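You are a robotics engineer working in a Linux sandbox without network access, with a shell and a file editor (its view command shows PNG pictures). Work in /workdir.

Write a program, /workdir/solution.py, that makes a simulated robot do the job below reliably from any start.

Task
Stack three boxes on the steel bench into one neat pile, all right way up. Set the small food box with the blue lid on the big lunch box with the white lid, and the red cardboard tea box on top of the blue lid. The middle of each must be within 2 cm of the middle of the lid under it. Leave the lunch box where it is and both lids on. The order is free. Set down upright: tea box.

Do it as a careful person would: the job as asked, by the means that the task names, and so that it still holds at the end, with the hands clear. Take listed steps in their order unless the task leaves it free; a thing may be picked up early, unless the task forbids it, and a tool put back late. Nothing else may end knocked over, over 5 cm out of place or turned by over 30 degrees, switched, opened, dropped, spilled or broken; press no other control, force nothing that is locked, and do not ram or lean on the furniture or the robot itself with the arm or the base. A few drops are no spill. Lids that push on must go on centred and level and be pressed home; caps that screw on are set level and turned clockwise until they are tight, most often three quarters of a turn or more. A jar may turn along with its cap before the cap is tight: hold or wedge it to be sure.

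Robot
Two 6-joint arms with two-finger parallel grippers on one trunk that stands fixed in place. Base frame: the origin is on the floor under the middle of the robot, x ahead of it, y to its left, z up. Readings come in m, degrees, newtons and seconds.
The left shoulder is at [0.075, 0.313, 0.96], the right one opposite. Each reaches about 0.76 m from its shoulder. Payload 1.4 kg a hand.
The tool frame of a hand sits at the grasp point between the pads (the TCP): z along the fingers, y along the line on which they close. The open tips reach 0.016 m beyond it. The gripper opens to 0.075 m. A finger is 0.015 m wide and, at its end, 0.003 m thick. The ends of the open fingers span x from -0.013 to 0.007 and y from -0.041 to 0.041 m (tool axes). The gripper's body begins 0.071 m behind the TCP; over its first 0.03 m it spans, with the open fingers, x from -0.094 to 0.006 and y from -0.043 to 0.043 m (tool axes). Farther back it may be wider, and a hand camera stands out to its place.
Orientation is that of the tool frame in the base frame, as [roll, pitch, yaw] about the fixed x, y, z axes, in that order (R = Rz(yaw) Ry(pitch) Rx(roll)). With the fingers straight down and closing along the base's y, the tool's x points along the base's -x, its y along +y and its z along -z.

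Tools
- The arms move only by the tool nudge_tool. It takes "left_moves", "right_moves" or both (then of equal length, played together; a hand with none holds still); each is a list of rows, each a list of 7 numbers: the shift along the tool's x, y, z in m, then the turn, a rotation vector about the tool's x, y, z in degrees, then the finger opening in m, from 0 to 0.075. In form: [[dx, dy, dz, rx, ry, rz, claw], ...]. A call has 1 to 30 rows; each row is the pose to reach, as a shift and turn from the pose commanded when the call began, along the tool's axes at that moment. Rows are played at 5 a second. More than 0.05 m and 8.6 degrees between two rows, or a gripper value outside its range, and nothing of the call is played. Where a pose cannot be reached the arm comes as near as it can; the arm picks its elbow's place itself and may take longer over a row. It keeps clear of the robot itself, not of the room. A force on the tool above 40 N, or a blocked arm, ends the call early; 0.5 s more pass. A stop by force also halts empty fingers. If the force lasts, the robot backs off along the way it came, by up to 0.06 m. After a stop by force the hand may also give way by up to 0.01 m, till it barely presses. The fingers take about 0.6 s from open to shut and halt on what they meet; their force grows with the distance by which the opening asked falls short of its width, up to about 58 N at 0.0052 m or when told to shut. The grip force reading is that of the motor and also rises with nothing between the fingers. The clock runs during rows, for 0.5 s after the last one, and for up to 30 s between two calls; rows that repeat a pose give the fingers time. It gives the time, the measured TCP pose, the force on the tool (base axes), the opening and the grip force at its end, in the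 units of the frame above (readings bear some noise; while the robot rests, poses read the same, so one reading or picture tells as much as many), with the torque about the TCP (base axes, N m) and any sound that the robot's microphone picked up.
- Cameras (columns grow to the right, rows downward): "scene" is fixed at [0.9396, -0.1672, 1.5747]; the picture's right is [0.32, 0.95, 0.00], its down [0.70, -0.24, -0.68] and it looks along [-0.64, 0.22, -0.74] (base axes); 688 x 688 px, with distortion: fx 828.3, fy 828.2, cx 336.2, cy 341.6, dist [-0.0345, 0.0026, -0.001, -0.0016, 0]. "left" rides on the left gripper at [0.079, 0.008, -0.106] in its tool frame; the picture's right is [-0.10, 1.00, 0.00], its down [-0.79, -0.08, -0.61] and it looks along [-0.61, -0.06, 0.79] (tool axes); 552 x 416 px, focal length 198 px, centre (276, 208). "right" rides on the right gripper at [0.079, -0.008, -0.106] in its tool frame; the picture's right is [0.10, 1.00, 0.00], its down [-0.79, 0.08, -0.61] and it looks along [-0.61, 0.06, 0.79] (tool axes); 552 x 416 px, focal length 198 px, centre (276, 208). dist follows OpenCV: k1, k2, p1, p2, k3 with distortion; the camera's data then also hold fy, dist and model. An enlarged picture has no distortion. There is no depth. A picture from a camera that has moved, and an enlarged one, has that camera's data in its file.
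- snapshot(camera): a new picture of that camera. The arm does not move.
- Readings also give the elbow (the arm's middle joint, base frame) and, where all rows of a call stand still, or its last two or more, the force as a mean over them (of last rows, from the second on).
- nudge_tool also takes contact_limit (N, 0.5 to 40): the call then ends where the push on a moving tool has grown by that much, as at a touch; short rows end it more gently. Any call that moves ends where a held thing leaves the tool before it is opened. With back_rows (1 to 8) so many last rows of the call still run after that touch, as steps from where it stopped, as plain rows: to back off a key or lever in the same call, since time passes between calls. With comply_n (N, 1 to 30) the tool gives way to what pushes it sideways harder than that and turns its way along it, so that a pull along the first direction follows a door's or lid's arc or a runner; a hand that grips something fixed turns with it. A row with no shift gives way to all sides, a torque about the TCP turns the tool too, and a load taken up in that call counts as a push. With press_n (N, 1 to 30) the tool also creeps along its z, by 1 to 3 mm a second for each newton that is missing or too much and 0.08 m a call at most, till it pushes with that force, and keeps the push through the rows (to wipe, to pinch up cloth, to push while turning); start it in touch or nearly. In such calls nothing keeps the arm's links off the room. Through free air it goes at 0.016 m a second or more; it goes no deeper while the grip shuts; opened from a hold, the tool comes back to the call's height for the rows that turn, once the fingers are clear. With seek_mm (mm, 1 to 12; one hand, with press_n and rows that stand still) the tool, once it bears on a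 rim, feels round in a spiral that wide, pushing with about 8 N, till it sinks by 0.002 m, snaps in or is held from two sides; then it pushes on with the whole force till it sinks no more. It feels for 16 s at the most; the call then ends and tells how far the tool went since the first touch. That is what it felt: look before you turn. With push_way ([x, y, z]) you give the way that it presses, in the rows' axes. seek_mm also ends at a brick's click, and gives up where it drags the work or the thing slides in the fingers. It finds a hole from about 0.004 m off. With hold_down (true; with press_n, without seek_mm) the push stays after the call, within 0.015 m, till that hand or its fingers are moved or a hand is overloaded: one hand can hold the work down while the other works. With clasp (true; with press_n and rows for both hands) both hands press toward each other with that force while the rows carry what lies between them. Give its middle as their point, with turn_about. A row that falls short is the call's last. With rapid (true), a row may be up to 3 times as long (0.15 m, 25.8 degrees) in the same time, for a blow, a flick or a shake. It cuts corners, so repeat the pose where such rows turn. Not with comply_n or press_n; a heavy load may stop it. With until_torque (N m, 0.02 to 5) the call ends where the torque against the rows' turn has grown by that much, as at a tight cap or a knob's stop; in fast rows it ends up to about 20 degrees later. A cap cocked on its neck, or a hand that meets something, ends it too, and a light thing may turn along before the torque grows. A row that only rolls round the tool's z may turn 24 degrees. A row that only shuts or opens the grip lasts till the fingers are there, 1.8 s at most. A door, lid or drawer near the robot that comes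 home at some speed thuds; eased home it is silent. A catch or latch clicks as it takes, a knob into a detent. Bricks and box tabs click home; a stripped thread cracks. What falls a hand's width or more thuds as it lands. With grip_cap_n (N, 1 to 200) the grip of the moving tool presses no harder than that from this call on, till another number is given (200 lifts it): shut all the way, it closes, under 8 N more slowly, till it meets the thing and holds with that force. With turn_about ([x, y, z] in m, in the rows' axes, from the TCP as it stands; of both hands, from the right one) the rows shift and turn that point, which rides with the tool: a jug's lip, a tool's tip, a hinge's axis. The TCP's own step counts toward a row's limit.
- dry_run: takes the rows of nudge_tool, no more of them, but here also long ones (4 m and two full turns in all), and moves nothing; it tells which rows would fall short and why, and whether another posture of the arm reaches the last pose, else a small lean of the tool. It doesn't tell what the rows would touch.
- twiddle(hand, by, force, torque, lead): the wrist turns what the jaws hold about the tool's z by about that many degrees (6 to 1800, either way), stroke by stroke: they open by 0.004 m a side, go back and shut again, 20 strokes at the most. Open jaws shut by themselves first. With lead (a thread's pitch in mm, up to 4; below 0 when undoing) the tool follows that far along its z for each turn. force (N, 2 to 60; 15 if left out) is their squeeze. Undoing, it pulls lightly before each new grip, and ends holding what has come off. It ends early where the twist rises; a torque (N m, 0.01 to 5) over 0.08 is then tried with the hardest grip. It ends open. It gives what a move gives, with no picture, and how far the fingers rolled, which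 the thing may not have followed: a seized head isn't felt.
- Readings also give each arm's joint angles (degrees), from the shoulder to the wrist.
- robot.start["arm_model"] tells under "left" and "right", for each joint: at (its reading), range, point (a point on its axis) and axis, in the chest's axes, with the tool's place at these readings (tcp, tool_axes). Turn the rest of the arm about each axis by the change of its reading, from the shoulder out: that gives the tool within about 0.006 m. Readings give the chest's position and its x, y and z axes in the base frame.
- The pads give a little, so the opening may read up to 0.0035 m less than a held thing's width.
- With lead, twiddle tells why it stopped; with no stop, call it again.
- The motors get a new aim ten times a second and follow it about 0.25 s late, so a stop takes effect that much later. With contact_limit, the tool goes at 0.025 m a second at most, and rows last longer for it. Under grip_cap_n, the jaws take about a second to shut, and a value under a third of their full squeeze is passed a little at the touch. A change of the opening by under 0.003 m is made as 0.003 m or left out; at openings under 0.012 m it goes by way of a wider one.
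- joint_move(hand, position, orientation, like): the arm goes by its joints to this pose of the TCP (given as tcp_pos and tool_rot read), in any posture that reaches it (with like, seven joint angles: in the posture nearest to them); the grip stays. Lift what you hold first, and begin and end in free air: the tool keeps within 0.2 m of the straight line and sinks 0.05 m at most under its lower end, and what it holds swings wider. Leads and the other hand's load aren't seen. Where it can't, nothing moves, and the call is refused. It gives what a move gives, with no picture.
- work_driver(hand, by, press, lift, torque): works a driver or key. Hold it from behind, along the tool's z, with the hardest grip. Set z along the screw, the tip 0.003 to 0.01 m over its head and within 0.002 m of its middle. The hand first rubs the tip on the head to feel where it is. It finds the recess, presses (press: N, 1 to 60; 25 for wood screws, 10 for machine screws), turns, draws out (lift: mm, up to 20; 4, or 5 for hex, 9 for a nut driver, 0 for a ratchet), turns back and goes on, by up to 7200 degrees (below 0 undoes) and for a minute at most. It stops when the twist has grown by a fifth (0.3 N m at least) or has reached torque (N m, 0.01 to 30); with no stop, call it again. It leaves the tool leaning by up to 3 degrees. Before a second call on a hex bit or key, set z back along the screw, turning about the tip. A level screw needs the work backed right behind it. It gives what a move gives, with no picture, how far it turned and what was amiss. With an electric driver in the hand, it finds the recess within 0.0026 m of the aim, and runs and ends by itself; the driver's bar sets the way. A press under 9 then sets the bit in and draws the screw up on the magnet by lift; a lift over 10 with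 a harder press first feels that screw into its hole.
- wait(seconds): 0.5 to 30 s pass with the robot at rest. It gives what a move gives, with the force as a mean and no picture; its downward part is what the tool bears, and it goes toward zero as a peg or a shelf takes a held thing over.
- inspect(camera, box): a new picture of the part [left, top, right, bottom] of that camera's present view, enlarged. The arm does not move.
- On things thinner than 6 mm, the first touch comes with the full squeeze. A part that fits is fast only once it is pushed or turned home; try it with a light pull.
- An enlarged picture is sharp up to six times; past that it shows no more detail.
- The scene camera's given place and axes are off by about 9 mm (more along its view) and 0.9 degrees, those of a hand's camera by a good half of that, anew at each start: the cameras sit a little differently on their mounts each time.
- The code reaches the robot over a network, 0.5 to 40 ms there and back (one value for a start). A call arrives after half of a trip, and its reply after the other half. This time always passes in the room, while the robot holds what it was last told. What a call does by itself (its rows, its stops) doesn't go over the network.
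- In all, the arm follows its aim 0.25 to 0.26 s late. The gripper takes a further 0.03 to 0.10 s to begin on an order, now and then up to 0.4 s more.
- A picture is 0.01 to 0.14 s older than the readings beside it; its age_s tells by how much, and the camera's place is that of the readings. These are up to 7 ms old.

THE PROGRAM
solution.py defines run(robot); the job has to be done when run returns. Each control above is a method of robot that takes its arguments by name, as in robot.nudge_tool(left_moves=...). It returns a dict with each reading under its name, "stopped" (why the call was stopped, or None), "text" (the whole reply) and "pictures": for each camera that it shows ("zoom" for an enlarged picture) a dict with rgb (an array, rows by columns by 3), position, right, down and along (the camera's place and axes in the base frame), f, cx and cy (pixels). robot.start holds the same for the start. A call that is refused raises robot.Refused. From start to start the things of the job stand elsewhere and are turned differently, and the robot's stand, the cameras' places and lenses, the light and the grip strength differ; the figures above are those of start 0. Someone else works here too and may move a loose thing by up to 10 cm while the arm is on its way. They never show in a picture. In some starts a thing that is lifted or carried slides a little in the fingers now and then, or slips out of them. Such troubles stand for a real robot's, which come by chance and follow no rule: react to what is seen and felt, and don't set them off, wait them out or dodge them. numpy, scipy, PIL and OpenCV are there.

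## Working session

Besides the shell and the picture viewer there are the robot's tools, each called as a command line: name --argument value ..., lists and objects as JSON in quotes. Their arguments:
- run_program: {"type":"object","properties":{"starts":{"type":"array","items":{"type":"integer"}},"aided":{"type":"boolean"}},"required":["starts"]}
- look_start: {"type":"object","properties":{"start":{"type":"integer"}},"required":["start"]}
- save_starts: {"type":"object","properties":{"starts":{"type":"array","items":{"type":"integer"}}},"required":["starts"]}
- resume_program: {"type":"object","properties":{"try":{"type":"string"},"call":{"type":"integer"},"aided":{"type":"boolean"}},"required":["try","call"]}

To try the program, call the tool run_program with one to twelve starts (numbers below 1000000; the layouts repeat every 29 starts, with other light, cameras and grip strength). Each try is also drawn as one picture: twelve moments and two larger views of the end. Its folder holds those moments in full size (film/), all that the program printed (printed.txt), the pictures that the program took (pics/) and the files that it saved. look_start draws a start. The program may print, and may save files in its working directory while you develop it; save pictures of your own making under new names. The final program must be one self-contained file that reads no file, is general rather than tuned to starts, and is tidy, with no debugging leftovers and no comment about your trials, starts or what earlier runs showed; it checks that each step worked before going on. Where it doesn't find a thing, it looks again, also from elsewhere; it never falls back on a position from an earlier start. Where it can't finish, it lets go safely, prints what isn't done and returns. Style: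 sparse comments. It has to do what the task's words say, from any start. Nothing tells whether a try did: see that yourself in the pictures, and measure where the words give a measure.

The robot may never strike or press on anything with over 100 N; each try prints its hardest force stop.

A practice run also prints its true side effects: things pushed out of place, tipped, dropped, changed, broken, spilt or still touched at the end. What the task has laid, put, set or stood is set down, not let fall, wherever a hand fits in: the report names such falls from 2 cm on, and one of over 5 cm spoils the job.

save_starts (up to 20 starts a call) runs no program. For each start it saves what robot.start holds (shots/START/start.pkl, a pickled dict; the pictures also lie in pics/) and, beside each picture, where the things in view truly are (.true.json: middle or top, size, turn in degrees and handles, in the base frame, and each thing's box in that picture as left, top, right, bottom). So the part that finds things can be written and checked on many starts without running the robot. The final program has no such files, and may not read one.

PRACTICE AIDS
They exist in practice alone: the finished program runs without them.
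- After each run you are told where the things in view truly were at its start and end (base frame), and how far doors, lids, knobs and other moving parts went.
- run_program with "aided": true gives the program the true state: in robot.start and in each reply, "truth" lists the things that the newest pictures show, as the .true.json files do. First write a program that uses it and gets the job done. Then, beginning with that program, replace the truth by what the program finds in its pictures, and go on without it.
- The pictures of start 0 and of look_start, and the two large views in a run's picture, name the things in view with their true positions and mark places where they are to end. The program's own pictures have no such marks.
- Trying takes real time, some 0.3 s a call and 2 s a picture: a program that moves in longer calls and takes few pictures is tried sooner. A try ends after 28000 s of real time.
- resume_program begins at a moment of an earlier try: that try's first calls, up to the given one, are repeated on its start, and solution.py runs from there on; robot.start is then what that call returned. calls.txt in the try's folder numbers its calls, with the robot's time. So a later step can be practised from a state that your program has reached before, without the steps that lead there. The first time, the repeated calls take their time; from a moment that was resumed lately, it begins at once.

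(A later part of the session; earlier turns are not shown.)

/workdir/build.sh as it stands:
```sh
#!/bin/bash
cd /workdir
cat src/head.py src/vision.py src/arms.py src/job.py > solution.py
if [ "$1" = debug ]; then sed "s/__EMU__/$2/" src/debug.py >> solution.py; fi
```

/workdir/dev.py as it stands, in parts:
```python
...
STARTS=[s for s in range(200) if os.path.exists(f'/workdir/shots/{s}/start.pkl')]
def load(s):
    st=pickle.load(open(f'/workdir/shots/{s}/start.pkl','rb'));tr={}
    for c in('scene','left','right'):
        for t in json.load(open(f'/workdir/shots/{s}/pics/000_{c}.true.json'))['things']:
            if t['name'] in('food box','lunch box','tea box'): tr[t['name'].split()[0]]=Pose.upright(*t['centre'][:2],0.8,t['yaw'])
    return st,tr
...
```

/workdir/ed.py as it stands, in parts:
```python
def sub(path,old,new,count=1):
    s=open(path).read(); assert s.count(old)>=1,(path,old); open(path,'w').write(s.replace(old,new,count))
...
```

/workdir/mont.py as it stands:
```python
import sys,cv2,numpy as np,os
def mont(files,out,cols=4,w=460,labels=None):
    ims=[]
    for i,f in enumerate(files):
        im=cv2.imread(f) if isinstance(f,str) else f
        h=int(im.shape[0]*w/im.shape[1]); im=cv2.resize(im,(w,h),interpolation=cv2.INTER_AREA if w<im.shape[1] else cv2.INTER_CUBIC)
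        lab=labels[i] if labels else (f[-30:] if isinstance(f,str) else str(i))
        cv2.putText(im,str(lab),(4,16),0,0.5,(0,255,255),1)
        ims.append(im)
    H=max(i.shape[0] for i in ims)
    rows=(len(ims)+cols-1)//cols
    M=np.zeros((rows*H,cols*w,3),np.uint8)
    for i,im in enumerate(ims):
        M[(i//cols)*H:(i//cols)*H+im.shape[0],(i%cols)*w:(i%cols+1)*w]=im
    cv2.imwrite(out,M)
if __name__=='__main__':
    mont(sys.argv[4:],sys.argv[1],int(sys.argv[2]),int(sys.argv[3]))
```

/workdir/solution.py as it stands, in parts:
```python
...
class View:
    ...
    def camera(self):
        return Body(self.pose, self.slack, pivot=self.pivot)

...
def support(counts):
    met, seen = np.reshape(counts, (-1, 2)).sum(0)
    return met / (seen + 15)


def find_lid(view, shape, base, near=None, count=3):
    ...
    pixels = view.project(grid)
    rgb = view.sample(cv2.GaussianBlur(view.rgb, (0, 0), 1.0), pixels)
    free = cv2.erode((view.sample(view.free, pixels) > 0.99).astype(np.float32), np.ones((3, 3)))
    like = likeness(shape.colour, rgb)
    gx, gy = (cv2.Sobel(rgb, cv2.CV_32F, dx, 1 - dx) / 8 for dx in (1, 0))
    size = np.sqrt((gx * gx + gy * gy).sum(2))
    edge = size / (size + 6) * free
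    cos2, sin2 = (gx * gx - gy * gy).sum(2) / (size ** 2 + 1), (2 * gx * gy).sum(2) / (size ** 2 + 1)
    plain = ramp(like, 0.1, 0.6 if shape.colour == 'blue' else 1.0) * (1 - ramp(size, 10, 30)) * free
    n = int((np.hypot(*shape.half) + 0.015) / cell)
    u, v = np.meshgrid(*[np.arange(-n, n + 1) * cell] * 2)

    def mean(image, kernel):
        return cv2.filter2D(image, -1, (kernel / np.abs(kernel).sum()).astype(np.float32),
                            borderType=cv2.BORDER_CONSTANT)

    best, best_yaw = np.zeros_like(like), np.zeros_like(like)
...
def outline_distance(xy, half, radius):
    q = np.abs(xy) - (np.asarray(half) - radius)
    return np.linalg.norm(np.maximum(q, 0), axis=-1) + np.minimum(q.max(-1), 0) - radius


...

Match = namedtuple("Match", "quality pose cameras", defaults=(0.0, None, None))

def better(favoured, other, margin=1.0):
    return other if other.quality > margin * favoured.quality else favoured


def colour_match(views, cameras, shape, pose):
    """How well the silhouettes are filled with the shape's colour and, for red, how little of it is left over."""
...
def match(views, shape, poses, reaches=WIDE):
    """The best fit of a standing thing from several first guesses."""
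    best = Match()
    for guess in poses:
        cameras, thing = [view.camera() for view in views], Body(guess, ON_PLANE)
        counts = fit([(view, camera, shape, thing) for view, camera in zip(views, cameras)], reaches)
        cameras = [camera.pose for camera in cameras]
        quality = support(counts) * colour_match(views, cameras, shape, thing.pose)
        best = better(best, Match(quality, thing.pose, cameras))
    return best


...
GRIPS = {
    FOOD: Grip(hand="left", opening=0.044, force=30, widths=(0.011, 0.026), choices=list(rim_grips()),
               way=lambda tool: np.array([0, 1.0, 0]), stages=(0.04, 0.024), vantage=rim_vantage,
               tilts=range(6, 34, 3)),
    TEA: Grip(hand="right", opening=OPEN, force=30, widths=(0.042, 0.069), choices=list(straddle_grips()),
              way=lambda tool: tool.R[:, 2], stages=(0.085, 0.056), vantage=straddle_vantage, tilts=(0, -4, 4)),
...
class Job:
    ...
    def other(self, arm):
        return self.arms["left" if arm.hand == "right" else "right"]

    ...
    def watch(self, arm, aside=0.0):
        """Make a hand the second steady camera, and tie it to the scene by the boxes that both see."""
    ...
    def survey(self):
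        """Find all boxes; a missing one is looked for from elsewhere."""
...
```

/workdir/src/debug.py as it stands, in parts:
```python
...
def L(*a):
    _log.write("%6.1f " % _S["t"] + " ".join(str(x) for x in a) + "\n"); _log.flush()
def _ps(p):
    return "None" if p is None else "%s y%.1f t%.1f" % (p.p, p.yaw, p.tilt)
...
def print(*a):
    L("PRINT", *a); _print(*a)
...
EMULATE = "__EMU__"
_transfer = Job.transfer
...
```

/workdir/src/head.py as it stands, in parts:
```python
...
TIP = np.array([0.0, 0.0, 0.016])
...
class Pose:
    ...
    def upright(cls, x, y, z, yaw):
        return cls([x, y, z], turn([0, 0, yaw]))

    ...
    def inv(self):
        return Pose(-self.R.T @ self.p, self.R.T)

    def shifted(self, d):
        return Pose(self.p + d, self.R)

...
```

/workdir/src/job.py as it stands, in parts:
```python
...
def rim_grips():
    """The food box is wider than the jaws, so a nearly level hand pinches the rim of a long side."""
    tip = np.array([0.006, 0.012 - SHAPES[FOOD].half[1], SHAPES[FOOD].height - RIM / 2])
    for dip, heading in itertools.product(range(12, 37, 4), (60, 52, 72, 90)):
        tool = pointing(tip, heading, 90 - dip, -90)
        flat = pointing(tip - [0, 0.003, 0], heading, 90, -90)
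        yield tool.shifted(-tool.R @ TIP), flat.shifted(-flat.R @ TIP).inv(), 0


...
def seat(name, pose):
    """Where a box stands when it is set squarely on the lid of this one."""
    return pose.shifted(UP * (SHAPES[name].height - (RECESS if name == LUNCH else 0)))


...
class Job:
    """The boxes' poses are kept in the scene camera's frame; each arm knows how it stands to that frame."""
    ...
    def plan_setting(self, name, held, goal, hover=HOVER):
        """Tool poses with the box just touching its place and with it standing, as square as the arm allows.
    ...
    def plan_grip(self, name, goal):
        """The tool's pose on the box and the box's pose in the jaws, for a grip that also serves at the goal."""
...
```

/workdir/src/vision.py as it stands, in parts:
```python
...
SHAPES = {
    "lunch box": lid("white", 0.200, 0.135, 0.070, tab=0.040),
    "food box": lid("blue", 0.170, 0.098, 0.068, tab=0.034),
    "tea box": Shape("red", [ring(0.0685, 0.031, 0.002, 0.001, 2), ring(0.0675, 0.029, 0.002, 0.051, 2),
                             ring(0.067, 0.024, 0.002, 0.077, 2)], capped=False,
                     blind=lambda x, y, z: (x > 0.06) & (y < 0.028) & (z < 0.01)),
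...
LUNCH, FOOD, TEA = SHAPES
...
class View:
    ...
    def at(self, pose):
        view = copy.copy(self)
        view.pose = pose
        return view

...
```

```bash
cd /workdir && cat t40.py && cat t20.py && cat ed.py && cat src/debug.py
```

```text
from dev import *
class R: pass
st,tr=load(0);r=R();r.start=st;j=Job(r);arm=j.arms['left']
for y in (0.12,0.19,0.25,0.31,0.37):
    o=[]
    for x in (0.33,0.35,0.37,0.39,0.41,0.43):
        L=Pose.upright(0.44,min(-0.01,y-0.21),0.8,90);j.at={LUNCH:L,FOOD:Pose.upright(x,y,0.8,90)};g=seat(LUNCH,L)
        try:
            tool,held=j.plan_grip(FOOD,g);a,_,sk=j.plan_setting(FOOD,held,g)
            o.append('%.2f d%.0f h%.0f sk%d'%(x,tool.tilt-90,np.degrees(np.arctan2(tool.R[1,2],tool.R[0,2])),sk))
        except Trouble as e: o.append('%.2f FAIL'%x)
    print(y,' | '.join(o),flush=True)
"""replay check_hold offline"""
from rep import *
import sys
if os.environ.get('PATCH'): exec(open(os.environ['PATCH']).read())
class Fake:
    def __init__(s,start,files): s.start=start;s.files=list(files)
    def snapshot(s,camera):
        f=s.files.pop(0);assert camera in f,(camera,f)
        return {'pictures':{camera:pic(f)}}
def job_at(run,state,n):
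    st=pickle.load(open('/workdir/shots/%d/start.pkl'%(int(run.split('start')[1])%29 if int(run.split('start')[1])>39 else int(run.split('start')[1])) ,'rb')) if not os.path.exists(f'/workdir/runs/{run}/start.pkl') else pickle.load(open(f'/workdir/runs/{run}/start.pkl','rb'))
    P=[p for p in pics(run) if not os.path.basename(p).startswith('000')]
    job=Job(Fake(st,P[n:]))
    for h,a in state['arms'].items():
        arm=job.arms[h]
        for k,v in a.items(): setattr(arm,k,np.array(v) if isinstance(v,list) else v)
    job.at=dict(state['at']);job.scene=state['scene'];job.held=state['held'];job.gripped=state['gripped']
    job.watcher=state['watcher'] and job.arms[state['watcher']]
    return job
H={FOOD:.030,LUNCH:.031,TEA:.039}
def truth_upto(T,n):
    d={}
    for t in T[:n]:
        d.update({x['name']:x for x in t})
    return d
if __name__=='__main__':
    which=sys.argv[1];runs=sorted(os.path.basename(d) for r in sys.argv[2:] for d in glob.glob(f'/workdir/runs/{r}*'))
    E=[]
    for run in runs:
        S,T=states(run);prev=None;out=[]
        for tag,s,n in S:
            if tag!='hold': prev=None;continue
            name=s['args'][0];under=s['args'][1] if len(s['args'])>1 else None
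            if not name.startswith(which): continue
            job=job_at(run,s,n);arm=job.arms[GRIPS[name].hand]
            if prev and under:
                arm.offset,arm.twist,job.held=prev[:3];arm.sure=prev[3]
            try: job.check_hold(arm,name,under)
            except Trouble as e: out.append(str(e)[:20]);prev=None;continue
            prev=(arm.offset,arm.twist,job.held,getattr(arm,'sure',None))
            if under:
                t=truth_upto(T,n+(3 if job.watcher else 2))
                e=((job.at[name](UP*H[name])-job.at[under](UP*H[under]))-np.subtract(t[name]['centre'],t[under]['centre']))*1000
                out.append('%s t%.0f/%d'%(np.round(e).astype(int),job.at[name].tilt,t[name]['tilt']));last=np.append(e,job.at[name].tilt-t[name]['tilt'])
        E.append(last);print(run[:3],run[9:],' '.join(out),flush=True)
    E=np.array(E);print('mean',E.mean(0),'sd',E.std(0),'max',np.abs(E).max(0),'xy rms',np.sqrt((E[:,:2]**2).sum(1).mean()))
def sub(path,old,new,count=1):
    s=open(path).read(); assert s.count(old)>=1,(path,old); open(path,'w').write(s.replace(old,new,count))
def between(path,a,b,new):
    s=open(path).read(); i=s.index(a); j=s.index(b,i) if b else len(s); open(path,'w').write(s[:i]+new+s[j:])
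H,V,A,J='src/head.py','src/vision.py','src/arms.py','src/job.py'


# ---- debugging wrapper (development only)
import sys, time
np.set_printoptions(precision=3, suppress=True, linewidth=170)
_log = open("log.txt", "w")
_S = {"n": 0, "t": 0, "robot": None}
def L(*a):
    _log.write("%6.1f " % _S["t"] + " ".join(str(x) for x in a) + "\n"); _log.flush()
def _ps(p):
    return "None" if p is None else "%s y%.1f t%.1f" % (p.p, p.yaw, p.tilt)
_print = print
def print(*a):
    L("PRINT", *a); _print(*a)
def _wrap(cls, name, after=None, before=None):
    f = getattr(cls, name)
    def g(self, *a, **k):
        if before: before(self, a, k)
        r = f(self, *a, **k)
        if after: after(self, a, k, r)
        return r
    setattr(cls, name, g)
def _note(self, a, k, r):
    _S["t"] = a[0]["time_s"]; _S["F"] = a[0][self.hand + "_wrist_force"]; _S["q"] = a[0][self.hand + "_joint angles"]
    if a[0].get("stopped"): L("STOPPED", a[0]["stopped"])
    for line in a[0].get("text", "").splitlines():
        if "sound" in line.lower() or "short" in line.lower(): L("TEXT", line[:200], [k for k in a[0] if not k.startswith(("left", "right"))])
_wrap(Arm, "note", _note)
_wrap(Arm, "move", lambda s, a, k, r: _S.__setitem__("n", _S["n"] + 1))
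def _go(s, a, k, r):
    L("  go", s.hand[0], "%d calls" % _S["n"], s.pose.p, "miss", np.round((a[0].p - s.pose.p) * 1000), "lag", np.round((s.aim.p - s.read.p) * 1000), "w", s.width, "F", _S["F"])
_wrap(Arm, "go", _go, lambda s, a, k: _S.__setitem__("n", 0))
_wrap(Arm, "calibrate", lambda s, a, k, r: L("calibrate", s.hand, np.round((s.mount.p - s.given_mount.p) * 1000, 1), _S.pop("best", [0, 0])[1]))
def _truth():
    t = _S.pop("truth", None)
    if t: L("      true", " | ".join("%s %s y%s t%s" % (x["name"][:4], x["centre"], x["yaw"], x["tilt"]) for x in t if x["name"] in SHAPES))
_pics = []
_fit = fit
def fit(sights, *a, **k):
    r = _fit(sights, *a, **k)
    q = [support(c) for c in r]
    score = support(r) + 10 * len(r)
    if score > _S.get("best", (0,))[0]: _S["best"] = (score, np.round(q, 2), [(v, c.pose, sh, t.pose) for v, c, sh, t in sights])
    return r
def _save(tag):
    b = _S.pop("best", None)
    if not b: return 0
    ims = {}
    for view, cam, shape, pose in b[2]:
        im, U = ims.setdefault(id(view.rgb), (view.rgb[..., ::-1].astype(np.uint8).copy(), []))
        u = view.project(pose(shape.outline(pose.inv()(cam.p), 0.004)[0]), cam); U.append(u)
        for (x, y), f in zip(u, view.sample(view.free, u[None])[0] if len(u) else []):
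            cv2.circle(im, (int(round(x)), int(round(y))), 0, (0, 255, 0) if f > .9 else (255, 0, 255), 2)
    for im, U in ims.values():
        U = [u for u in U if len(u) and (np.abs(u - np.array(im.shape[1::-1]) / 2) < np.array(im.shape[1::-1]) / 2).all(1).any()]
        U = np.clip(np.vstack(U + [np.zeros((0, 2))]), 0, im.shape[1::-1])
        if len(U):
            c, h = (U.min(0) + U.max(0)) / 2, min((U.max(0) - U.min(0)).max() / 2 + 30, 250)
            im = cv2.resize(cv2.getRectSubPix(im, (int(2 * h), int(2 * h)), tuple(map(float, c))), (360, 360))
        cv2.putText(im, "%.0fs %s %s" % (_S["t"], tag[:4], np.round(b[1], 2)), (5, im.shape[0] - 8), 0, 0.5, (0, 255, 255), 1)
        cv2.imwrite("fit_%03d.jpg" % len(_pics), im); _pics.append(tag)
    return "%s #%d" % (np.round(b[1], 2), len(_pics) - 1)
import pickle
_shots = []
def _dump(job, tag, **k):
    state = dict(watcher=job.watcher and job.watcher.hand, at=job.at, scene=job.scene, held=job.held, gripped=job.gripped,
                 arms={h: dict(read=a.read, offset=a.offset.tolist(), twist=a.twist.tolist(), angles=a.angles.tolist(), parked=a.parked, mount=a.mount, width=a.width, claw=a.claw) for h, a in job.arms.items()}, t=_S["t"], **k)
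    def plain(x):
        if isinstance(x, Pose): return ("pose", x.p.tolist(), x.R.tolist())
        if isinstance(x, dict): return {n: plain(v) for n, v in x.items()}
        return x
    _shots.append([tag, plain(state), _S["shots"]]); pickle.dump((_shots, _S["truths"]), open("states.pkl", "wb"))
_S["shots"] = 0; _S["truths"] = []
class _Spy:
    def __init__(self, r): self.r = r
    def __getattr__(self, n): return getattr(self.r, n)
    def snapshot(self, **k):
        r = self.r.snapshot(**k); _S["shots"] += 1
        t = [x for x in r.get("truth") or [] if x["name"] in SHAPES]
        _S["truths"].append(t)
        if t: _S["truth"] = t; _S.setdefault("T", {}).update({x["name"]: x for x in t})
        return r
_run = run
def run(robot):
    try: _run(_Spy(robot))
    finally: pickle.dump((_shots, _S["truths"]), open("states.pkl", "wb"))
def _rel(job, name, under):
    T = _S.get("T", {})
    if name not in T or under not in T: return ""
    h = {FOOD: .030, LUNCH: .031, TEA: .039}
    est = job.at[name](UP * h[name]) - job.at[under](UP * h[under])
    return "RELERR %s tilt %.0f/%d" % (np.round((est - np.subtract(T[name]["centre"], T[under]["centre"])) * 1000), job.at[name].tilt, T[name]["tilt"])
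def _located(which):
    f = getattr(Job, which)
    def g(self, arm, name):
        _S.pop("best", None); _dump(self, which, args=(name,))
        try:
            r = f(self, arm, name)
        except Trouble:
            L(which, "FAILED", name, _save(name)); _truth(); raise
        L(which, name, _ps(self.at[name]), r, "err", np.round((arm.pose.p - arm.read.p) * 1000), np.round(rotvec(arm.twist), 1)); _truth()
        return r
    setattr(Job, which, g)
_located("locate"); _located("home_in")
_wrap(Job, "follow", lambda s, a, k, r: _S.pop("best", None) if r else None)
def _held(s, a, k, r):
    d = s.held * s.gripped.inv()
    L("held", a[1], "q", _save("held"), "w", a[0].width, "drot", np.round(rotvec(d.R), 1), "dp", np.round((d(TIP / 2) - TIP / 2) * 1000), "=>", _ps(a[0].pose * s.held), "err", np.round(a[0].offset * 1000), _rel(s, a[1], a[2]) if len(a) > 2 and a[2] else ""); _truth()
_wrap(Job, "check_hold", _held, lambda s, a, k: (_S.pop("best", None), _dump(s, "hold", args=a[1:])))
_wrap(Job, "pick", lambda s, a, k, r: L("picked", a[0], "w", s.arms[GRIPS[a[0]].hand].width, "q", np.round(_S["q"])))
_wrap(Job, "plan_grip", lambda s, a, k, r: L("plan", a[0], "dip %.0f" % (r[0].tilt - 90), "heading %.0f" % np.degrees(np.arctan2(r[0].R[1, 2], r[0].R[0, 2]))))
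_wrap(Job, "set_down", lambda s, a, k, r: L("set down", a[0], _ps(a[1]), "tool", _ps(s.arms[GRIPS[a[0]].hand].pose), "q", np.round(_S["q"])))
_wrap(Arm, "shift", lambda s, a, k, r: L("    shift", np.round(a[0] * 1000), "->", np.round(s.pose.p * 1000, 1), "lag", np.round((s.aim.p - s.read.p) * 1000), "F", _S["F"]))
_wrap(Arm, "lower", None, lambda s, a, k: L("  lower to %.4f" % a[0]))
_align = align
def align(*a, **k):
    _S.pop("best", None); t0 = time.process_time()
    r = _align(*a, **k); L("  align", bool(r[0]), "own %.2f" % r[1], _save("align"), "%.1fs" % (time.process_time() - t0)); return r
_wrap(Job, "watch", lambda s, a, k, r: L("watch", a[0].hand, bool(s.watcher), "err", np.round(a[0].offset * 1000), np.round(rotvec(a[0].twist), 1)))
_search = search
def search(view, name, *a):
    r = _search(view, name, *a); L("    search", name, "q %.2f" % r[0], _ps(r[1])); return r
_track = track
def track(view, name, *a):
    r = _track(view, name, *a); L("    track", name, "q %.2f" % r[0], _ps(r[1])); return r
def _surveyed(s, a, k, r):
    L("survey", " | ".join(n[:4] + " " + _ps(p) for n, p in s.at.items()), "offsets %.0f %.0f" % (s.offset(FOOD, LUNCH) * 1000, s.offset(TEA, FOOD) * 1000), _rel(s, FOOD, LUNCH), _rel(s, TEA, FOOD)); _truth()
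_wrap(Job, "survey", _surveyed, lambda s, a, k: _dump(s, "survey", args=a))

EMULATE = "__EMU__"
_transfer = Job.transfer
def _emulated(self, name, under, goal):
    n = _S[name] = _S.get(name, 0) + 1
    rng = np.random.default_rng(int(np.asarray(self.robot.start["pictures"]["scene"]["rgb"]).sum()) + len(name))
    a = rng.uniform(0, 6.28); d = np.array([np.cos(a), np.sin(a), 0])
    if n == 1 and EMULATE == "off":
        _carry = Job.carry
        def carry(s, *args): return _carry(s, *args).shifted(d * 0.022)
        Job.carry = carry; L("EMULATE off", d)
        try: return _transfer(self, name, under, goal)
        finally: Job.carry = _carry
    if n == 1 and EMULATE == "moved":
        with suppress(Trouble): self.watch(self.other(self.arms[GRIPS[name].hand]))
        which = name if rng.random() < 0.6 else under
        for _ in range(200):
            a = rng.uniform(0, 6.28); d = np.array([np.cos(a), np.sin(a), 0]) * rng.uniform(0.04, 0.1)
            new = Pose.upright(*(self.at[which].p + d), self.at[which].yaw + rng.uniform(-20, 20))
            pts = new(SHAPES[which].points)
            if pts[:, 0].min() > 0.33 and all(outline_distance(p.inv()(pts)[:, :2], SHAPES[m].half, 0.01).min() > 0.012 for m, p in self.at.items() if m != which and abs(p.p[2] - new.p[2]) < .01): break
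        if which == FOOD and name == TEA: self.at[LUNCH] = new * self.at[FOOD].inv() * self.at[LUNCH]
        self.at[which] = new; goal = seat(under, self.at[under]); L("EMULATE moved", which, d)
    return _transfer(self, name, under, goal)
Job.transfer = _emulated
```

```bash
cd /workdir && cat > t41.py <<'EOF'
from dev import *
import time
class R: pass
for s in range(0,29):
    try: st,tr=load(s)
    except Exception as e: continue
    T={x['name']:x for x in (tr if isinstance(tr,list) else tr['scene'])} if not isinstance(tr,dict) or 'scene' in tr else tr
    r=R();r.start=st;j=Job(r)
    def P(n):
        t=T[n];c=t.get('centre') or t.get('top');return Pose.upright(c[0],c[1],0.8,t['yaw'])
    j.at={n:P(n) for n in SHAPES};g=seat(LUNCH,j.at[LUNCH]);t0=time.process_time()
    try:
        tool,held=j.plan_grip(FOOD,g);a,_,sk=j.plan_setting(FOOD,held,g)
        print(s,'d%.0f h%.0f sk%d'%(tool.tilt-90,np.degrees(np.arctan2(tool.R[1,2],tool.R[0,2])),sk),'%.1fs'%(time.process_time()-t0))
    except Trouble as e: print(s,'FAIL')
EOF
cat dev.py; export OMP_NUM_THREADS=1 OPENBLAS_NUM_THREADS=1; python t41.py > /tmp/before.txt 2>&1; tail -32 /tmp/before.txt
```

```text
import json,pickle,os,glob,time
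exec(open('/workdir/src/head.py').read()+''.join(open('/workdir/src/%s.py'%n).read() for n in('vision','arms','job')))
from mont import mont
np.set_printoptions(precision=4,suppress=True,linewidth=170)
STARTS=[s for s in range(200) if os.path.exists(f'/workdir/shots/{s}/start.pkl')]
def load(s):
    st=pickle.load(open(f'/workdir/shots/{s}/start.pkl','rb'));tr={}
    for c in('scene','left','right'):
        for t in json.load(open(f'/workdir/shots/{s}/pics/000_{c}.true.json'))['things']:
            if t['name'] in('food box','lunch box','tea box'): tr[t['name'].split()[0]]=Pose.upright(*t['centre'][:2],0.8,t['yaw'])
    return st,tr
def pic(path):
    d={k:(np.array(v) if isinstance(v,list) else v) for k,v in json.load(open(path[:-4]+'.json')).items()}
    d['rgb']=cv2.imread(path)[...,::-1];return d
def draw(view,cam,things,k=2,crop=True):
    im=cv2.resize(view.rgb[...,::-1].astype(np.uint8),None,fx=k,fy=k,interpolation=cv2.INTER_CUBIC);U=[]
    for sh,p in things:
        u=(view.project(p(sh.outline(p.inv()(cam.p),0.003)[0]),cam)+0.5)*k-0.5;U.append(u)
        for x,y in u: cv2.circle(im,(int(round(x)),int(round(y))),1,(0,255,0),-1)
    if crop:
        U=np.vstack(U);c=(U.min(0)+U.max(0))/2;h=(U.max(0)-U.min(0)).max()/2+15*k
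        im=cv2.getRectSubPix(im,(int(2*h),int(2*h)),tuple(map(float,c)))
    return im
Traceback (most recent call last):
  File "/workdir/t41.py", line 11, in <module>
    j.at={n:P(n) for n in SHAPES};g=seat(LUNCH,j.at[LUNCH]);t0=time.process_time()
            ~^^^
  File "/workdir/t41.py", line 10, in P
    t=T[n];c=t.get('centre') or t.get('top');return Pose.upright(c[0],c[1],0.8,t['yaw'])
      ~^^^
KeyError: 'lunch box'
```

```bash
cd /workdir && cat > t41.py <<'EOF'
from dev import *
class R: pass
for s in [s for s in STARTS if s<29]:
    st,tr=load(s)
    r=R();r.start=st;j=Job(r)
    j.at={n:tr[n.split()[0]] for n in SHAPES if n.split()[0] in tr};g=seat(LUNCH,j.at[LUNCH]);t0=time.process_time()
    try:
        tool,held=j.plan_grip(FOOD,g);a,_,sk=j.plan_setting(FOOD,held,g)
        print(s,'yaw%.0f d%.0f h%.0f sk%d'%(j.at[FOOD].yaw,tool.tilt-90,np.degrees(np.arctan2(tool.R[1,2],tool.R[0,2])),sk),'|%.1fs'%(time.process_time()-t0))
    except Trouble as e: print(s,'FAIL')
EOF
export OMP_NUM_THREADS=1 OPENBLAS_NUM_THREADS=1; python t41.py > /tmp/before.txt 2>&1
python - <<'EOF'
from ed import *
sub(J,"""    for dip, heading in itertools.product(range(12, 37, 4), (60, 52, 72, 90)):
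""","""    for dip, heading in itertools.product(range(12, 45, 4), (60, 52, 72, 90, 42)):
""")
sub(J,"flat.shifted(-flat.R @ TIP).inv(), 0\n","flat.shifted(-flat.R @ TIP).inv(), 0.005 * (dip > 36 or heading < 50)\n")
EOF
python t41.py > /tmp/after.txt 2>&1; paste /tmp/before.txt /tmp/after.txt; python t40.py
```

```text
0 yaw-90 d12 h52 sk6 |0.0s	0 yaw-90 d12 h52 sk6 |0.0s
1 yaw-90 d12 h52 sk6 |0.0s	1 yaw-90 d12 h52 sk6 |0.0s
2 yaw-90 d16 h52 sk6 |0.1s	2 yaw-90 d16 h52 sk6 |0.1s
3 yaw-90 d12 h52 sk6 |0.0s	3 yaw-90 d12 h52 sk6 |0.0s
4 yaw-90 d12 h52 sk6 |0.0s	4 yaw-90 d12 h52 sk6 |0.0s
5 yaw-90 d16 h52 sk6 |0.0s	5 yaw-90 d16 h52 sk6 |0.1s
6 yaw-90 d12 h52 sk6 |0.0s	6 yaw-90 d12 h52 sk6 |0.0s
7 yaw-90 d12 h52 sk6 |0.0s	7 yaw-90 d12 h52 sk6 |0.0s
8 yaw-90 d12 h60 sk6 |0.0s	8 yaw-90 d12 h60 sk6 |0.0s
9 yaw-90 d12 h60 sk6 |0.0s	9 yaw-90 d12 h60 sk6 |0.0s
10 yaw-90 d12 h60 sk6 |0.0s	10 yaw-90 d12 h60 sk6 |0.0s
11 yaw-90 d16 h52 sk6 |0.0s	11 yaw-90 d16 h52 sk6 |0.1s
12 yaw-90 d12 h60 sk6 |0.0s	12 yaw-90 d12 h60 sk6 |0.0s
13 yaw-90 d16 h52 sk6 |0.0s	13 yaw-90 d16 h52 sk6 |0.1s
14 yaw-90 d12 h52 sk6 |0.0s	14 yaw-90 d12 h52 sk6 |0.0s
15 yaw-90 d12 h60 sk6 |0.0s	15 yaw-90 d12 h60 sk6 |0.0s
16 yaw-90 d12 h52 sk6 |0.0s	16 yaw-90 d12 h52 sk6 |0.0s
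17 yaw-90 d12 h60 sk6 |0.0s	17 yaw-90 d12 h60 sk6 |0.0s
18 yaw-90 d12 h60 sk6 |0.0s	18 yaw-90 d12 h60 sk6 |0.0s
19 yaw-90 d16 h52 sk6 |0.0s	19 yaw-90 d16 h52 sk6 |0.1s
20 yaw-90 d16 h52 sk6 |0.0s	20 yaw-90 d16 h52 sk6 |0.1s
21 yaw-90 d12 h52 sk6 |0.0s	21 yaw-90 d12 h52 sk6 |0.0s
23 yaw-90 d16 h60 sk6 |0.0s	23 yaw-90 d16 h60 sk6 |0.1s
24 yaw-90 d12 h52 sk6 |0.0s	24 yaw-90 d12 h52 sk6 |0.0s
25 yaw-90 d12 h60 sk6 |0.0s	25 yaw-90 d12 h60 sk6 |0.0s
27 yaw-90 d20 h60 sk6 |0.1s	27 yaw-90 d20 h60 sk6 |0.1s
28 yaw-90 d16 h60 sk6 |0.0s	28 yaw-90 d16 h60 sk6 |0.1s
0.12 0.33 d40 h42 sk6 | 0.35 d32 h42 sk6 | 0.37 d36 h60 sk6 | 0.39 d28 h52 sk6 | 0.41 d20 h52 sk6 | 0.43 d20 h60 sk6
0.19 0.33 d36 h42 sk6 | 0.35 d28 h42 sk6 | 0.37 d36 h52 sk6 | 0.39 d28 h52 sk6 | 0.41 d20 h52 sk6 | 0.43 d16 h52 sk6
0.25 0.33 d40 h60 sk6 | 0.35 d32 h52 sk6 | 0.37 d20 h52 sk6 | 0.39 d16 h52 sk6 | 0.41 d12 h52 sk6 | 0.43 d12 h52 sk6
0.31 0.33 d44 h72 sk6 | 0.35 d36 h72 sk6 | 0.37 d24 h60 sk6 | 0.39 d16 h60 sk6 | 0.41 d12 h60 sk6 | 0.43 d12 h60 sk6
0.37 0.33 d16 h42 sk6 | 0.35 d16 h52 sk6 | 0.37 d16 h60 sk6 | 0.39 d16 h60 sk6 | 0.41 d12 h60 sk6 | 0.43 d12 h60 sk6
```

```bash
cd /workdir && python - <<'EOF'
from ed import *
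sub(V,"shape.colour == 'blue'",'shape.colour == "blue"')
sub(V,'Match = namedtuple("Match", "quality pose cameras", defaults=(0.0, None, None))','Match = namedtuple("Match", "quality pose", defaults=(0.0, None))')
sub(V,"""        cameras = [camera.pose for camera in cameras]
        quality = support(counts) * colour_match(views, cameras, shape, thing.pose)
        best = better(best, Match(quality, thing.pose, cameras))""","""        quality = support(counts) * colour_match(views, [camera.pose for camera in cameras], shape, thing.pose)
        best = better(best, Match(quality, thing.pose))""")
sub('src/debug.py',"""    if n == 1 and EMULATE == "moved":
""","""    if n == 1 and EMULATE == "shuffle":
        old = self.at[name]
        for _ in range(400):
            a = rng.uniform(0, 6.28); d = np.array([np.cos(a), np.sin(a), 0]) * rng.uniform(0.06, 0.1)
            if name == FOOD and d[0] > -0.03 and _ < 200: continue
            new = Pose.upright(*(old.p + d), old.yaw + rng.uniform(-15, 15))
            pts = new(SHAPES[name].points)
            if not all(outline_distance(p.inv()(pts)[:, :2], SHAPES[m].half, 0.01).min() > 0.02 for m, p in self.at.items() if m != name): continue
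            try: self.plan_grip(name, new); break
            except Trouble: pass
        L("EMULATE shuffle", name, d, _ps(new))
        _transfer(self, name, None, new); self.survey()
        with suppress(Trouble): self.watch(self.other(self.arms[GRIPS[name].hand]))
        L("EMULATE shuffled", name, _ps(self.at[name])); self.at[name] = old; goal = seat(under, self.at[under])
    if n == 1 and EMULATE == "moved":
""")
EOF
grep -n "\.cameras" src/*.py; ./build.sh debug shuffle; python -c "import ast;ast.parse(open('solution.py').read())"; cat sm; cat lg
```

```text
#!/bin/bash
# sm run : short summary of a run
for d in runs/$1_start*; do echo "== $d"; grep "PRINT\|STOPPED\|FAILED" $d/log.txt | cut -c1-150; echo "   short: $(grep -c 'out of reach' $d/log.txt)  $(grep survey $d/log.txt | tail -1 | sed 's/.*offsets/offsets/; s/  */ /g; s/tilt 0\/0//g')"; done
#!/bin/bash
# lg run_dir from to [all]
f=runs/$1/log.txt
if [ "$4" = all ]; then p='XXXX'; else p=' shift \|  go \|   track\|   search\| lower to\|  scan'; fi
grep -v "$p" $f | awk -v a=${2:-0} -v b=${3:-9999} '$1>=a && $1<=b' | sed 's/ t0\.0//g; s/  */ /g; s/ t0 / /g; s/\[ /[/g; s/ box//g' | cut -c1-${W:-170}
```

run_program --starts '[2,8,13,17,21,27]' --aided true

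```text
start 2: the program ran to its end; ended at 112 s after 100 calls; force stops 0; side effects: none; picture: runs/029_start2/film.png
truly, at the start (base frame, m): food box middle [0.43, 0.22, 0.83], turned -90.0 degrees; lid middle [0.44, -0.01, 0.861], turned -90.0 degrees; tea box middle [0.407, -0.264, 0.839], turned 0.0 degrees; lid middle [0.43, 0.22, 0.859], turned -90.0 degrees; lunch box middle [0.44, -0.01, 0.831], turned -90.0 degrees; mug middle [0.6, -0.125, 0.847], turned -70.0 degrees; tumbler middle [0.6, -0.25, 0.846], turned -90.0 degrees; handleless tea cup middle [0.585, -0.335, 0.839], turned -90.0 degrees
truly, at the end (base frame, m): food box middle [0.349, 0.248, 0.83], turned -92.0 degrees; lid middle [0.44, -0.01, 0.861], turned -90.0 degrees; tea box middle [0.407, -0.264, 0.839], turned 0.0 degrees; lid middle [0.349, 0.248, 0.859], turned -92.0 degrees; lunch box middle [0.44, -0.01, 0.831], turned -90.0 degrees; sponge middle [0.62, 0.315, 0.816]; teaspoon middle [0.64, 0.13, 0.807], turned -10.0 degrees; teapot lid middle [0.62, -0.458, 0.903], turned 80.0 degrees
truly, parts that move: toaster cancel button slides from 0 (shut) to 2 (open) mm: -0 at the start, -0 to -0 on the way, -0 at the end; toaster browning dial turns from 0 (shut) to 250 (open) degrees: 100 at the start, 100 to 100 on the way, 100 at the end; top bench unit drawer slides from 0 (shut) to 605 (open) mm: 0 at the start, 0 to 0 on the way, 0 at the end; kettle switch turns from 0 (shut) to 14 (open) degrees: 0 at the start, 0 to 0 on the way, 0 at the end
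Looking again: the left arm was stopped (it fell short).
Looking again: the left arm was stopped (it fell short).
Looking again: the left arm was stopped (it fell short).
Looking again: the left arm was stopped (it fell short).
Looking again: the left arm was stopped (it fell short).
Looking again: the left arm was stopped (it fell short).
Looking again: the left arm was stopped (it fell short).
Looking again: the left arm was stopped (it fell short).
Not done: the food box does not stand on the middle of the lunch box.
Not done: the tea box does not stand on the middle of the food box.

start 8: the program ran to its end; ended at 345 s after 324 calls; force stops 0; side effects: tea box tipped; picture: runs/029_start8/film.png
truly, at the start (base frame, m): food box middle [0.48, 0.27, 0.83], turned -90.0 degrees; lid middle [0.49, 0.04, 0.861], turned -90.0 degrees; tea box middle [0.481, -0.25, 0.839], turned 0.0 degrees; lid middle [0.48, 0.27, 0.859], turned -90.0 degrees; handleless tea cup middle [0.635, -0.285, 0.839], turned -90.0 degrees; tumbler middle [0.65, -0.2, 0.846], turned -90.0 degrees; teapot lid middle [0.67, -0.408, 0.903], turned 80.0 degrees; teapot middle [0.67, -0.41, 0.847], turned 80.0 degrees; lunch box middle [0.49, 0.04, 0.831], turned -90.0 degrees; mug middle [0.65, -0.075, 0.847], turned -70.0 degrees
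truly, at the end (base frame, m): food box middle [0.488, 0.04, 0.896], turned -89.0 degrees; lid middle [0.49, 0.04, 0.861], turned -90.0 degrees; tea box middle [0.567, -0.26, 0.876], turned -3.0 degrees; lid middle [0.488, 0.04, 0.925], turned -89.0 degrees
truly, parts that move: toaster browning dial turns from 0 (shut) to 250 (open) degrees: 100 at the start, 100 to 100 on the way, 100 at the end; toaster cancel button slides from 0 (shut) to 2 (open) mm: -0 at the start, -0 to -0 on the way, -0 at the end; top bench unit drawer slides from 0 (shut) to 605 (open) mm: 0 at the start, 0 to 0 on the way, 0 at the end; kettle switch turns from 0 (shut) to 14 (open) degrees: 0 at the start, 0 to 0 on the way, 0 at the end; toaster lever slides from 0 (shut) to 76 (open) mm: -0 at the start, -0 to -0 on the way, -0 at the end
Looking again: the left arm was stopped (it fell short).
Looking again: the right arm was stopped (it fell short).
Looking again: the tea box is not where it was.
Looking again: the tea box is not where it was.
Looking again: the tea box is not where it was.
Looking again: the tea box is not where it was.
Looking again: the tea box is not where it was.
Done: the food box stands on the lunch box, 2 mm from the middle.
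Not done: the tea box does not stand on the middle of the food box.

start 13: the program ran to its end; ended at 294 s after 262 calls; force stops 0; side effects: none; picture: runs/029_start13/film.png
truly, at the start (base frame, m): food box middle [0.43, 0.22, 0.83], turned -90.0 degrees; lid middle [0.44, -0.01, 0.861], turned -90.0 degrees; tea box middle [0.366, -0.186, 0.839], turned 0.0 degrees; lid middle [0.43, 0.22, 0.859], turned -90.0 degrees; handleless tea cup middle [0.585, -0.335, 0.839], turned -90.0 degrees; tumbler middle [0.6, -0.25, 0.846], turned -90.0 degrees; teapot lid middle [0.62, -0.458, 0.903], turned 80.0 degrees; mug middle [0.6, -0.125, 0.847], turned -70.0 degrees; teapot middle [0.62, -0.46, 0.847], turned 80.0 degrees; lunch box middle [0.44, -0.01, 0.831], turned -90.0 degrees; toaster browning dial middle [0.697, -0.24, 0.838], turned to 100.0 degrees (shut 0.0, open 250.0); toaster cancel button middle [0.7, -0.18, 0.838], slid to -0.0 (shut 0.0, open 0.002); top bench unit drawer middle [0.597, -0.022, 0.688], slid to 0.0 (shut 0.0, open 0.605); mug middle [0.66, -0.01, 0.847], turned -120.0 degrees; measuring jug middle [0.8, -0.385, 0.862], turned 10.0 degrees; toaster lever middle [0.806, -0.21, 0.926], slid to -0.0 (shut 0.0, open 0.076)
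truly, at the end (base frame, m): food box middle [0.444, -0.01, 0.896], turned -90.0 degrees; lid middle [0.44, -0.01, 0.861], turned -90.0 degrees; tea box middle [0.447, -0.001, 0.973], turned 89.0 degrees; lid middle [0.444, -0.01, 0.925], turned -90.0 degrees; teapot lid middle [0.62, -0.458, 0.903], turned 80.0 degrees
truly, parts that move: toaster browning dial turns from 0 (shut) to 250 (open) degrees: 100 at the start, 100 to 100 on the way, 100 at the end; toaster cancel button slides from 0 (shut) to 2 (open) mm: -0 at the start, -0 to -0 on the way, -0 at the end; top bench unit drawer slides from 0 (shut) to 605 (open) mm: 0 at the start, 0 to 0 on the way, 0 at the end; toaster lever slides from 0 (shut) to 76 (open) mm: -0 at the start, -0 to -0 on the way, -0 at the end; kettle switch turns from 0 (shut) to 14 (open) degrees: 0 at the start, 0 to 0 on the way, 0 at the end; second bench unit drawer slides from 0 (shut) to 605 (open) mm: 0 at the start, 0 to 0 on the way, 0 at the end
Looking again: the fingers missed the food box.
Done: the food box stands on the lunch box, 4 mm from the middle.
Done: the tea box stands on the food box, 5 mm from the middle.

start 17: the program ran to its end; ended at 256 s after 246 calls; force stops 0; side effects: none; picture: runs/029_start17/film.png
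truly, at the start (base frame, m): food box middle [0.53, 0.27, 0.83], turned -90.0 degrees; lid middle [0.54, 0.04, 0.861], turned -90.0 degrees; tea box middle [0.452, -0.224, 0.839], turned 0.0 degrees; lid middle [0.53, 0.27, 0.859], turned -90.0 degrees; handleless tea cup middle [0.685, -0.285, 0.839], turned -90.0 degrees; tumbler middle [0.7, -0.2, 0.846], turned -90.0 degrees; teapot lid middle [0.72, -0.408, 0.903], turned 80.0 degrees; teapot middle [0.72, -0.41, 0.847], turned 80.0 degrees; lunch box middle [0.54, 0.04, 0.831], turned -90.0 degrees; mug middle [0.7, -0.075, 0.847], turned -70.0 degrees; toaster cancel button middle [0.8, -0.13, 0.838], slid to -0.0 (shut 0.0, open 0.002)
truly, at the end (base frame, m): food box middle [0.544, 0.039, 0.896], turned -90.0 degrees; lid middle [0.54, 0.04, 0.861], turned -90.0 degrees; tea box middle [0.547, 0.044, 0.973], turned 84.0 degrees; lid middle [0.544, 0.039, 0.925], turned -90.0 degrees
truly, parts that move: toaster cancel button slides from 0 (shut) to 2 (open) mm: -0 at the start, -0 to -0 on the way, -0 at the end; toaster browning dial turns from 0 (shut) to 250 (open) degrees: 100 at the start, 100 to 100 on the way, 100 at the end; top bench unit drawer slides from 0 (shut) to 605 (open) mm: 0 at the start, 0 to 0 on the way, 0 at the end; kettle switch turns from 0 (shut) to 14 (open) degrees: 0 at the start, 0 to 0 on the way, 0 at the end; toaster lever slides from 0 (shut) to 76 (open) mm: -0 at the start, -0 to -0 on the way, -0 at the end; kettle lid turns from 0 (shut) to 82 (open) degrees: -0 at the start, -0 to -0 on the way, -0 at the end
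Done: the food box stands on the lunch box, 4 mm from the middle.
Done: the tea box stands on the food box, 2 mm from the middle.

start 21: the program ran to its end; ended at 276 s after 248 calls; force stops 0; side effects: none; picture: runs/029_start21/film.png
truly, at the start (base frame, m): food box middle [0.48, 0.22, 0.83], turned -90.0 degrees; lid middle [0.49, -0.01, 0.861], turned -90.0 degrees; tea box middle [0.494, -0.16, 0.839], turned 0.0 degrees; lid middle [0.48, 0.22, 0.859], turned -90.0 degrees; handleless tea cup middle [0.635, -0.335, 0.839], turned -90.0 degrees; tumbler middle [0.65, -0.25, 0.846], turned -90.0 degrees; lunch box middle [0.49, -0.01, 0.831], turned -90.0 degrees; mug middle [0.65, -0.125, 0.847], turned -70.0 degrees; teapot lid middle [0.67, -0.458, 0.903], turned 80.0 degrees; teapot middle [0.67, -0.46, 0.847], turned 80.0 degrees; top bench unit drawer middle [0.647, -0.022, 0.688], slid to 0.0 (shut 0.0, open 0.605); mug middle [0.71, -0.01, 0.847], turned -120.0 degrees
truly, at the end (base frame, m): food box middle [0.488, -0.006, 0.896], turned -89.0 degrees; lid middle [0.49, -0.01, 0.861], turned -90.0 degrees; tea box middle [0.488, -0.004, 0.973], turned 92.0 degrees; lid middle [0.488, -0.006, 0.925], turned -89.0 degrees
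truly, parts that move: top bench unit drawer slides from 0 (shut) to 605 (open) mm: 0 at the start, 0 to 0 on the way, 0 at the end; second bench unit drawer slides from 0 (shut) to 605 (open) mm: 0 at the start, 0 to 0 on the way, 0 at the end; kettle switch turns from 0 (shut) to 14 (open) degrees: 0 at the start, 0 to 0 on the way, 0 at the end; toaster browning dial turns from 0 (shut) to 250 (open) degrees: 100 at the start, 100 to 100 on the way, 100 at the end; toaster lever slides from 0 (shut) to 76 (open) mm: -0 at the start, -0 to -0 on the way, -0 at the end; kettle lid turns from 0 (shut) to 82 (open) degrees: -0 at the start, -0 to -0 on the way, -0 at the end
Done: the food box stands on the lunch box, 5 mm from the middle.
Done: the tea box stands on the food box, 6 mm from the middle.

start 27: the program ran to its end; ended at 293 s after 263 calls; force stops 0; side effects: none; picture: runs/029_start27/film.png
truly, at the start (base frame, m): food box middle [0.43, 0.17, 0.83], turned -90.0 degrees; lid middle [0.44, -0.06, 0.861], turned -90.0 degrees; tea box middle [0.396, -0.387, 0.839], turned 0.0 degrees; lid middle [0.43, 0.17, 0.859], turned -90.0 degrees; lunch box middle [0.44, -0.06, 0.831], turned -90.0 degrees; mug middle [0.6, -0.175, 0.847], turned -70.0 degrees; tumbler middle [0.6, -0.3, 0.846], turned -90.0 degrees; handleless tea cup middle [0.585, -0.385, 0.839], turned -90.0 degrees; mug middle [0.66, -0.06, 0.847], turned -120.0 degrees; sponge middle [0.62, 0.265, 0.816]
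truly, at the end (base frame, m): food box middle [0.442, -0.063, 0.896], turned -90.0 degrees; lid middle [0.44, -0.06, 0.861], turned -90.0 degrees; tea box middle [0.444, -0.06, 0.973], turned 90.0 degrees; lid middle [0.442, -0.063, 0.925], turned -90.0 degrees; teapot lid middle [0.62, -0.508, 0.903], turned 80.0 degrees
truly, parts that move: top bench unit drawer slides from 0 (shut) to 605 (open) mm: 0 at the start, 0 to 0 on the way, 0 at the end; second bench unit drawer slides from 0 (shut) to 605 (open) mm: 0 at the start, 0 to 0 on the way, 0 at the end; toaster browning dial turns from 0 (shut) to 250 (open) degrees: 100 at the start, 100 to 100 on the way, 100 at the end; kettle switch turns from 0 (shut) to 14 (open) degrees: 0 at the start, 0 to 0 on the way, 0 at the end; toaster lever slides from 0 (shut) to 76 (open) mm: -0 at the start, -0 to -0 on the way, -0 at the end
Looking again: the fingers missed the food box.
Looking again: the left arm was stopped (stopped in row 1 (left hand): the held thing left the tool; the commanded pose is now the measured one).
Looking again: the right arm was stopped (stopped in row 9 (right hand): the held thing left the tool; the commanded pose is now the measured one).
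Done: the food box stands on the lunch box, 4 mm from the middle.
Done: the tea box stands on the food box, 4 mm from the middle.
```

```bash
cd /workdir && W=200 ./lg 029_start2 40 80 all | grep -v "track\|search" | head -70
```

```text
 46.7 go l 1 calls [0.333 0.236 0.975] miss [-1. 1. -2.] lag [-3. -1. -3.] w 0.0441 F [-0.7, 1.5, 0.8]
 46.7 align True own 0.83 [0.91 0.83 0. ] #1 0.5s
 46.7 locate food [0.425 0.23 0.8 ] y-90.4 True err [1. 10. -4.] [0.3 0.8 -4.4]
 46.7 true food [0.43, 0.22, 0.83] y-90.0 | tea [0.407, -0.264, 0.839] y0.0 | lunc [0.44, -0.01, 0.831] y-90.0 t0
 50.3 go l 2 calls [0.338 0.235 0.861] miss [-0. 1. 2.] lag [1. -1. 1.] w 0.0441 F [-1.6, -1.1, -1.8]
 50.3 align True own 0.78 [0.86 0.78 0. ] #2 0.4s
 50.3 home_in food [0.425 0.23 0.8 ] y-90.4 None err [4. 12. -1.] [-0.1 0.5 -4.3]
 50.3 true food [0.43, 0.22, 0.83] y-90.0 | tea [0.407, -0.264, 0.839] y0.0 | lunc [0.44, -0.01, 0.831] y-90.0 t0
 51.9 go l 1 calls [0.354 0.235 0.864] miss [-1. 1. -1.] lag [0. -0. -1.] w 0.0441 F [-1.2, 1.5, 2.4]
 51.9 align True own 0.76 [0.86 0.78 0. ] #3 0.4s
 51.9 home_in food [0.425 0.23 0.8 ] y-90.4 None err [4. 11. -1.] [-0.2 0.6 -4.3]
 51.9 true food [0.43, 0.22, 0.83] y-90.0 | tea [0.407, -0.264, 0.839] y0.0 | lunc [0.44, -0.01, 0.831] y-90.0 t0
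 53.5 go l 1 calls [0.358 0.235 0.863] miss [-0. 1. -1.] lag [0. 0. -2.] w 0.0441 F [-1.0, 0.8, 2.6]
 55.0 go l 1 calls [0.376 0.236 0.865] miss [2. -0. -2.] lag [2. 0. -4.] w 0.0441 F [-1.4, 0.7, 2.3]
 58.0 picked food w 0.0175 q [-18. 32. 0. 156. -73. 26. 63.]
 59.5 go l 1 calls [0.377 0.235 0.898] miss [0. -1. 2.] lag [1. 1. 6.] w 0.0164 F [0.4, 0.2, -3.6]
 59.5 held food q [0.56 0.82 0.83 0.86 0. ] #6 w 0.0164 drot [3.3 -1.6 3.2] dp [-3. 0. -0.] => [0.424 0.235 0.832] y-90.9 t8.6 err [3. 7. -3.] 
 59.5 true food [0.431, 0.221, 0.863] y-91.0 t8 | tea [0.407, -0.264, 0.839] y0.0 | lunc [0.44, -0.01, 0.831] y-90.0 t0
 62.6 go l 1 calls [0.375 0.232 0.981] miss [1. 0. 4.] lag [2. 1. 10.] w 0.0164 F [-0.4, -0.9, -3.8]
 64.4 go l 1 calls [0.284 0.247 1.015] miss [-1. 2. -0.] lag [1. 2. 9.] w 0.0164 F [1.3, -0.8, -3.4]
 64.4 held food q [0.6 0.81 0.58 0.88 0. ] #9 w 0.0164 drot [2.4 -1.8 1.6] dp [-3. 0. 0.] => [0.308 0.269 0.943] y-87.5 t28.4 err [1. 6. -3.] 
 64.4 true food [0.325, 0.249, 0.969] y-88.0 t28 | tea [0.407, -0.264, 0.839] y0.0 | lunc [0.44, -0.01, 0.831] y-90.0 t0
 66.7 shift [3. 2. -5.] -> [281.7 249.1 1012.5] lag [3. 1. 6.] F [-1.1, -2.2, -3.5]
 66.7 lower to 0.9069
 68.4 shift [-0. -0. -20.] -> [284.1 250.8 997.3] lag [1. -1. 1.] F [-0.1, -0.3, 1.3]
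 70.1 shift [-0. -0. -20.] -> [284.2 250.4 977.6] lag [0. -0. 1.] F [-0.4, 0.9, 0.0]
 71.9 shift [-0. -0. -20.] -> [283.2 250.4 957.7] lag [1. -0. 1.] F [-0.4, -0.2, 1.2]
 73.6 shift [-0. -0. -20.] -> [283.2 250.7 936.8] lag [1. -1. 2.] F [-0.2, 0.9, 1.6]
 75.3 shift [-0. -0. -20.] -> [282.8 251.3 917.1] lag [2. -1. 2.] F [0.3, -0.5, 0.7]
 76.5 shift [-0. -0. -4.] -> [283. 251. 912.3] lag [2. -1. 2.] F [-0.1, -0.5, 0.9]
 77.6 shift [-0. -0. -4.] -> [283.5 250.9 909.6] lag [1. -1. 1.] F [-1.0, 1.0, 1.5]
 78.5 shift [-0. -0. -4.] -> [283.9 251.4 905. ] lag [1. -1. 2.] F [-1.0, 0.9, 1.0]
 79.7 shift [-0. -0. -4.] -> [283.7 250.7 900.8] lag [1. -1. 2.] F [-1.4, 1.7, 1.1]
```

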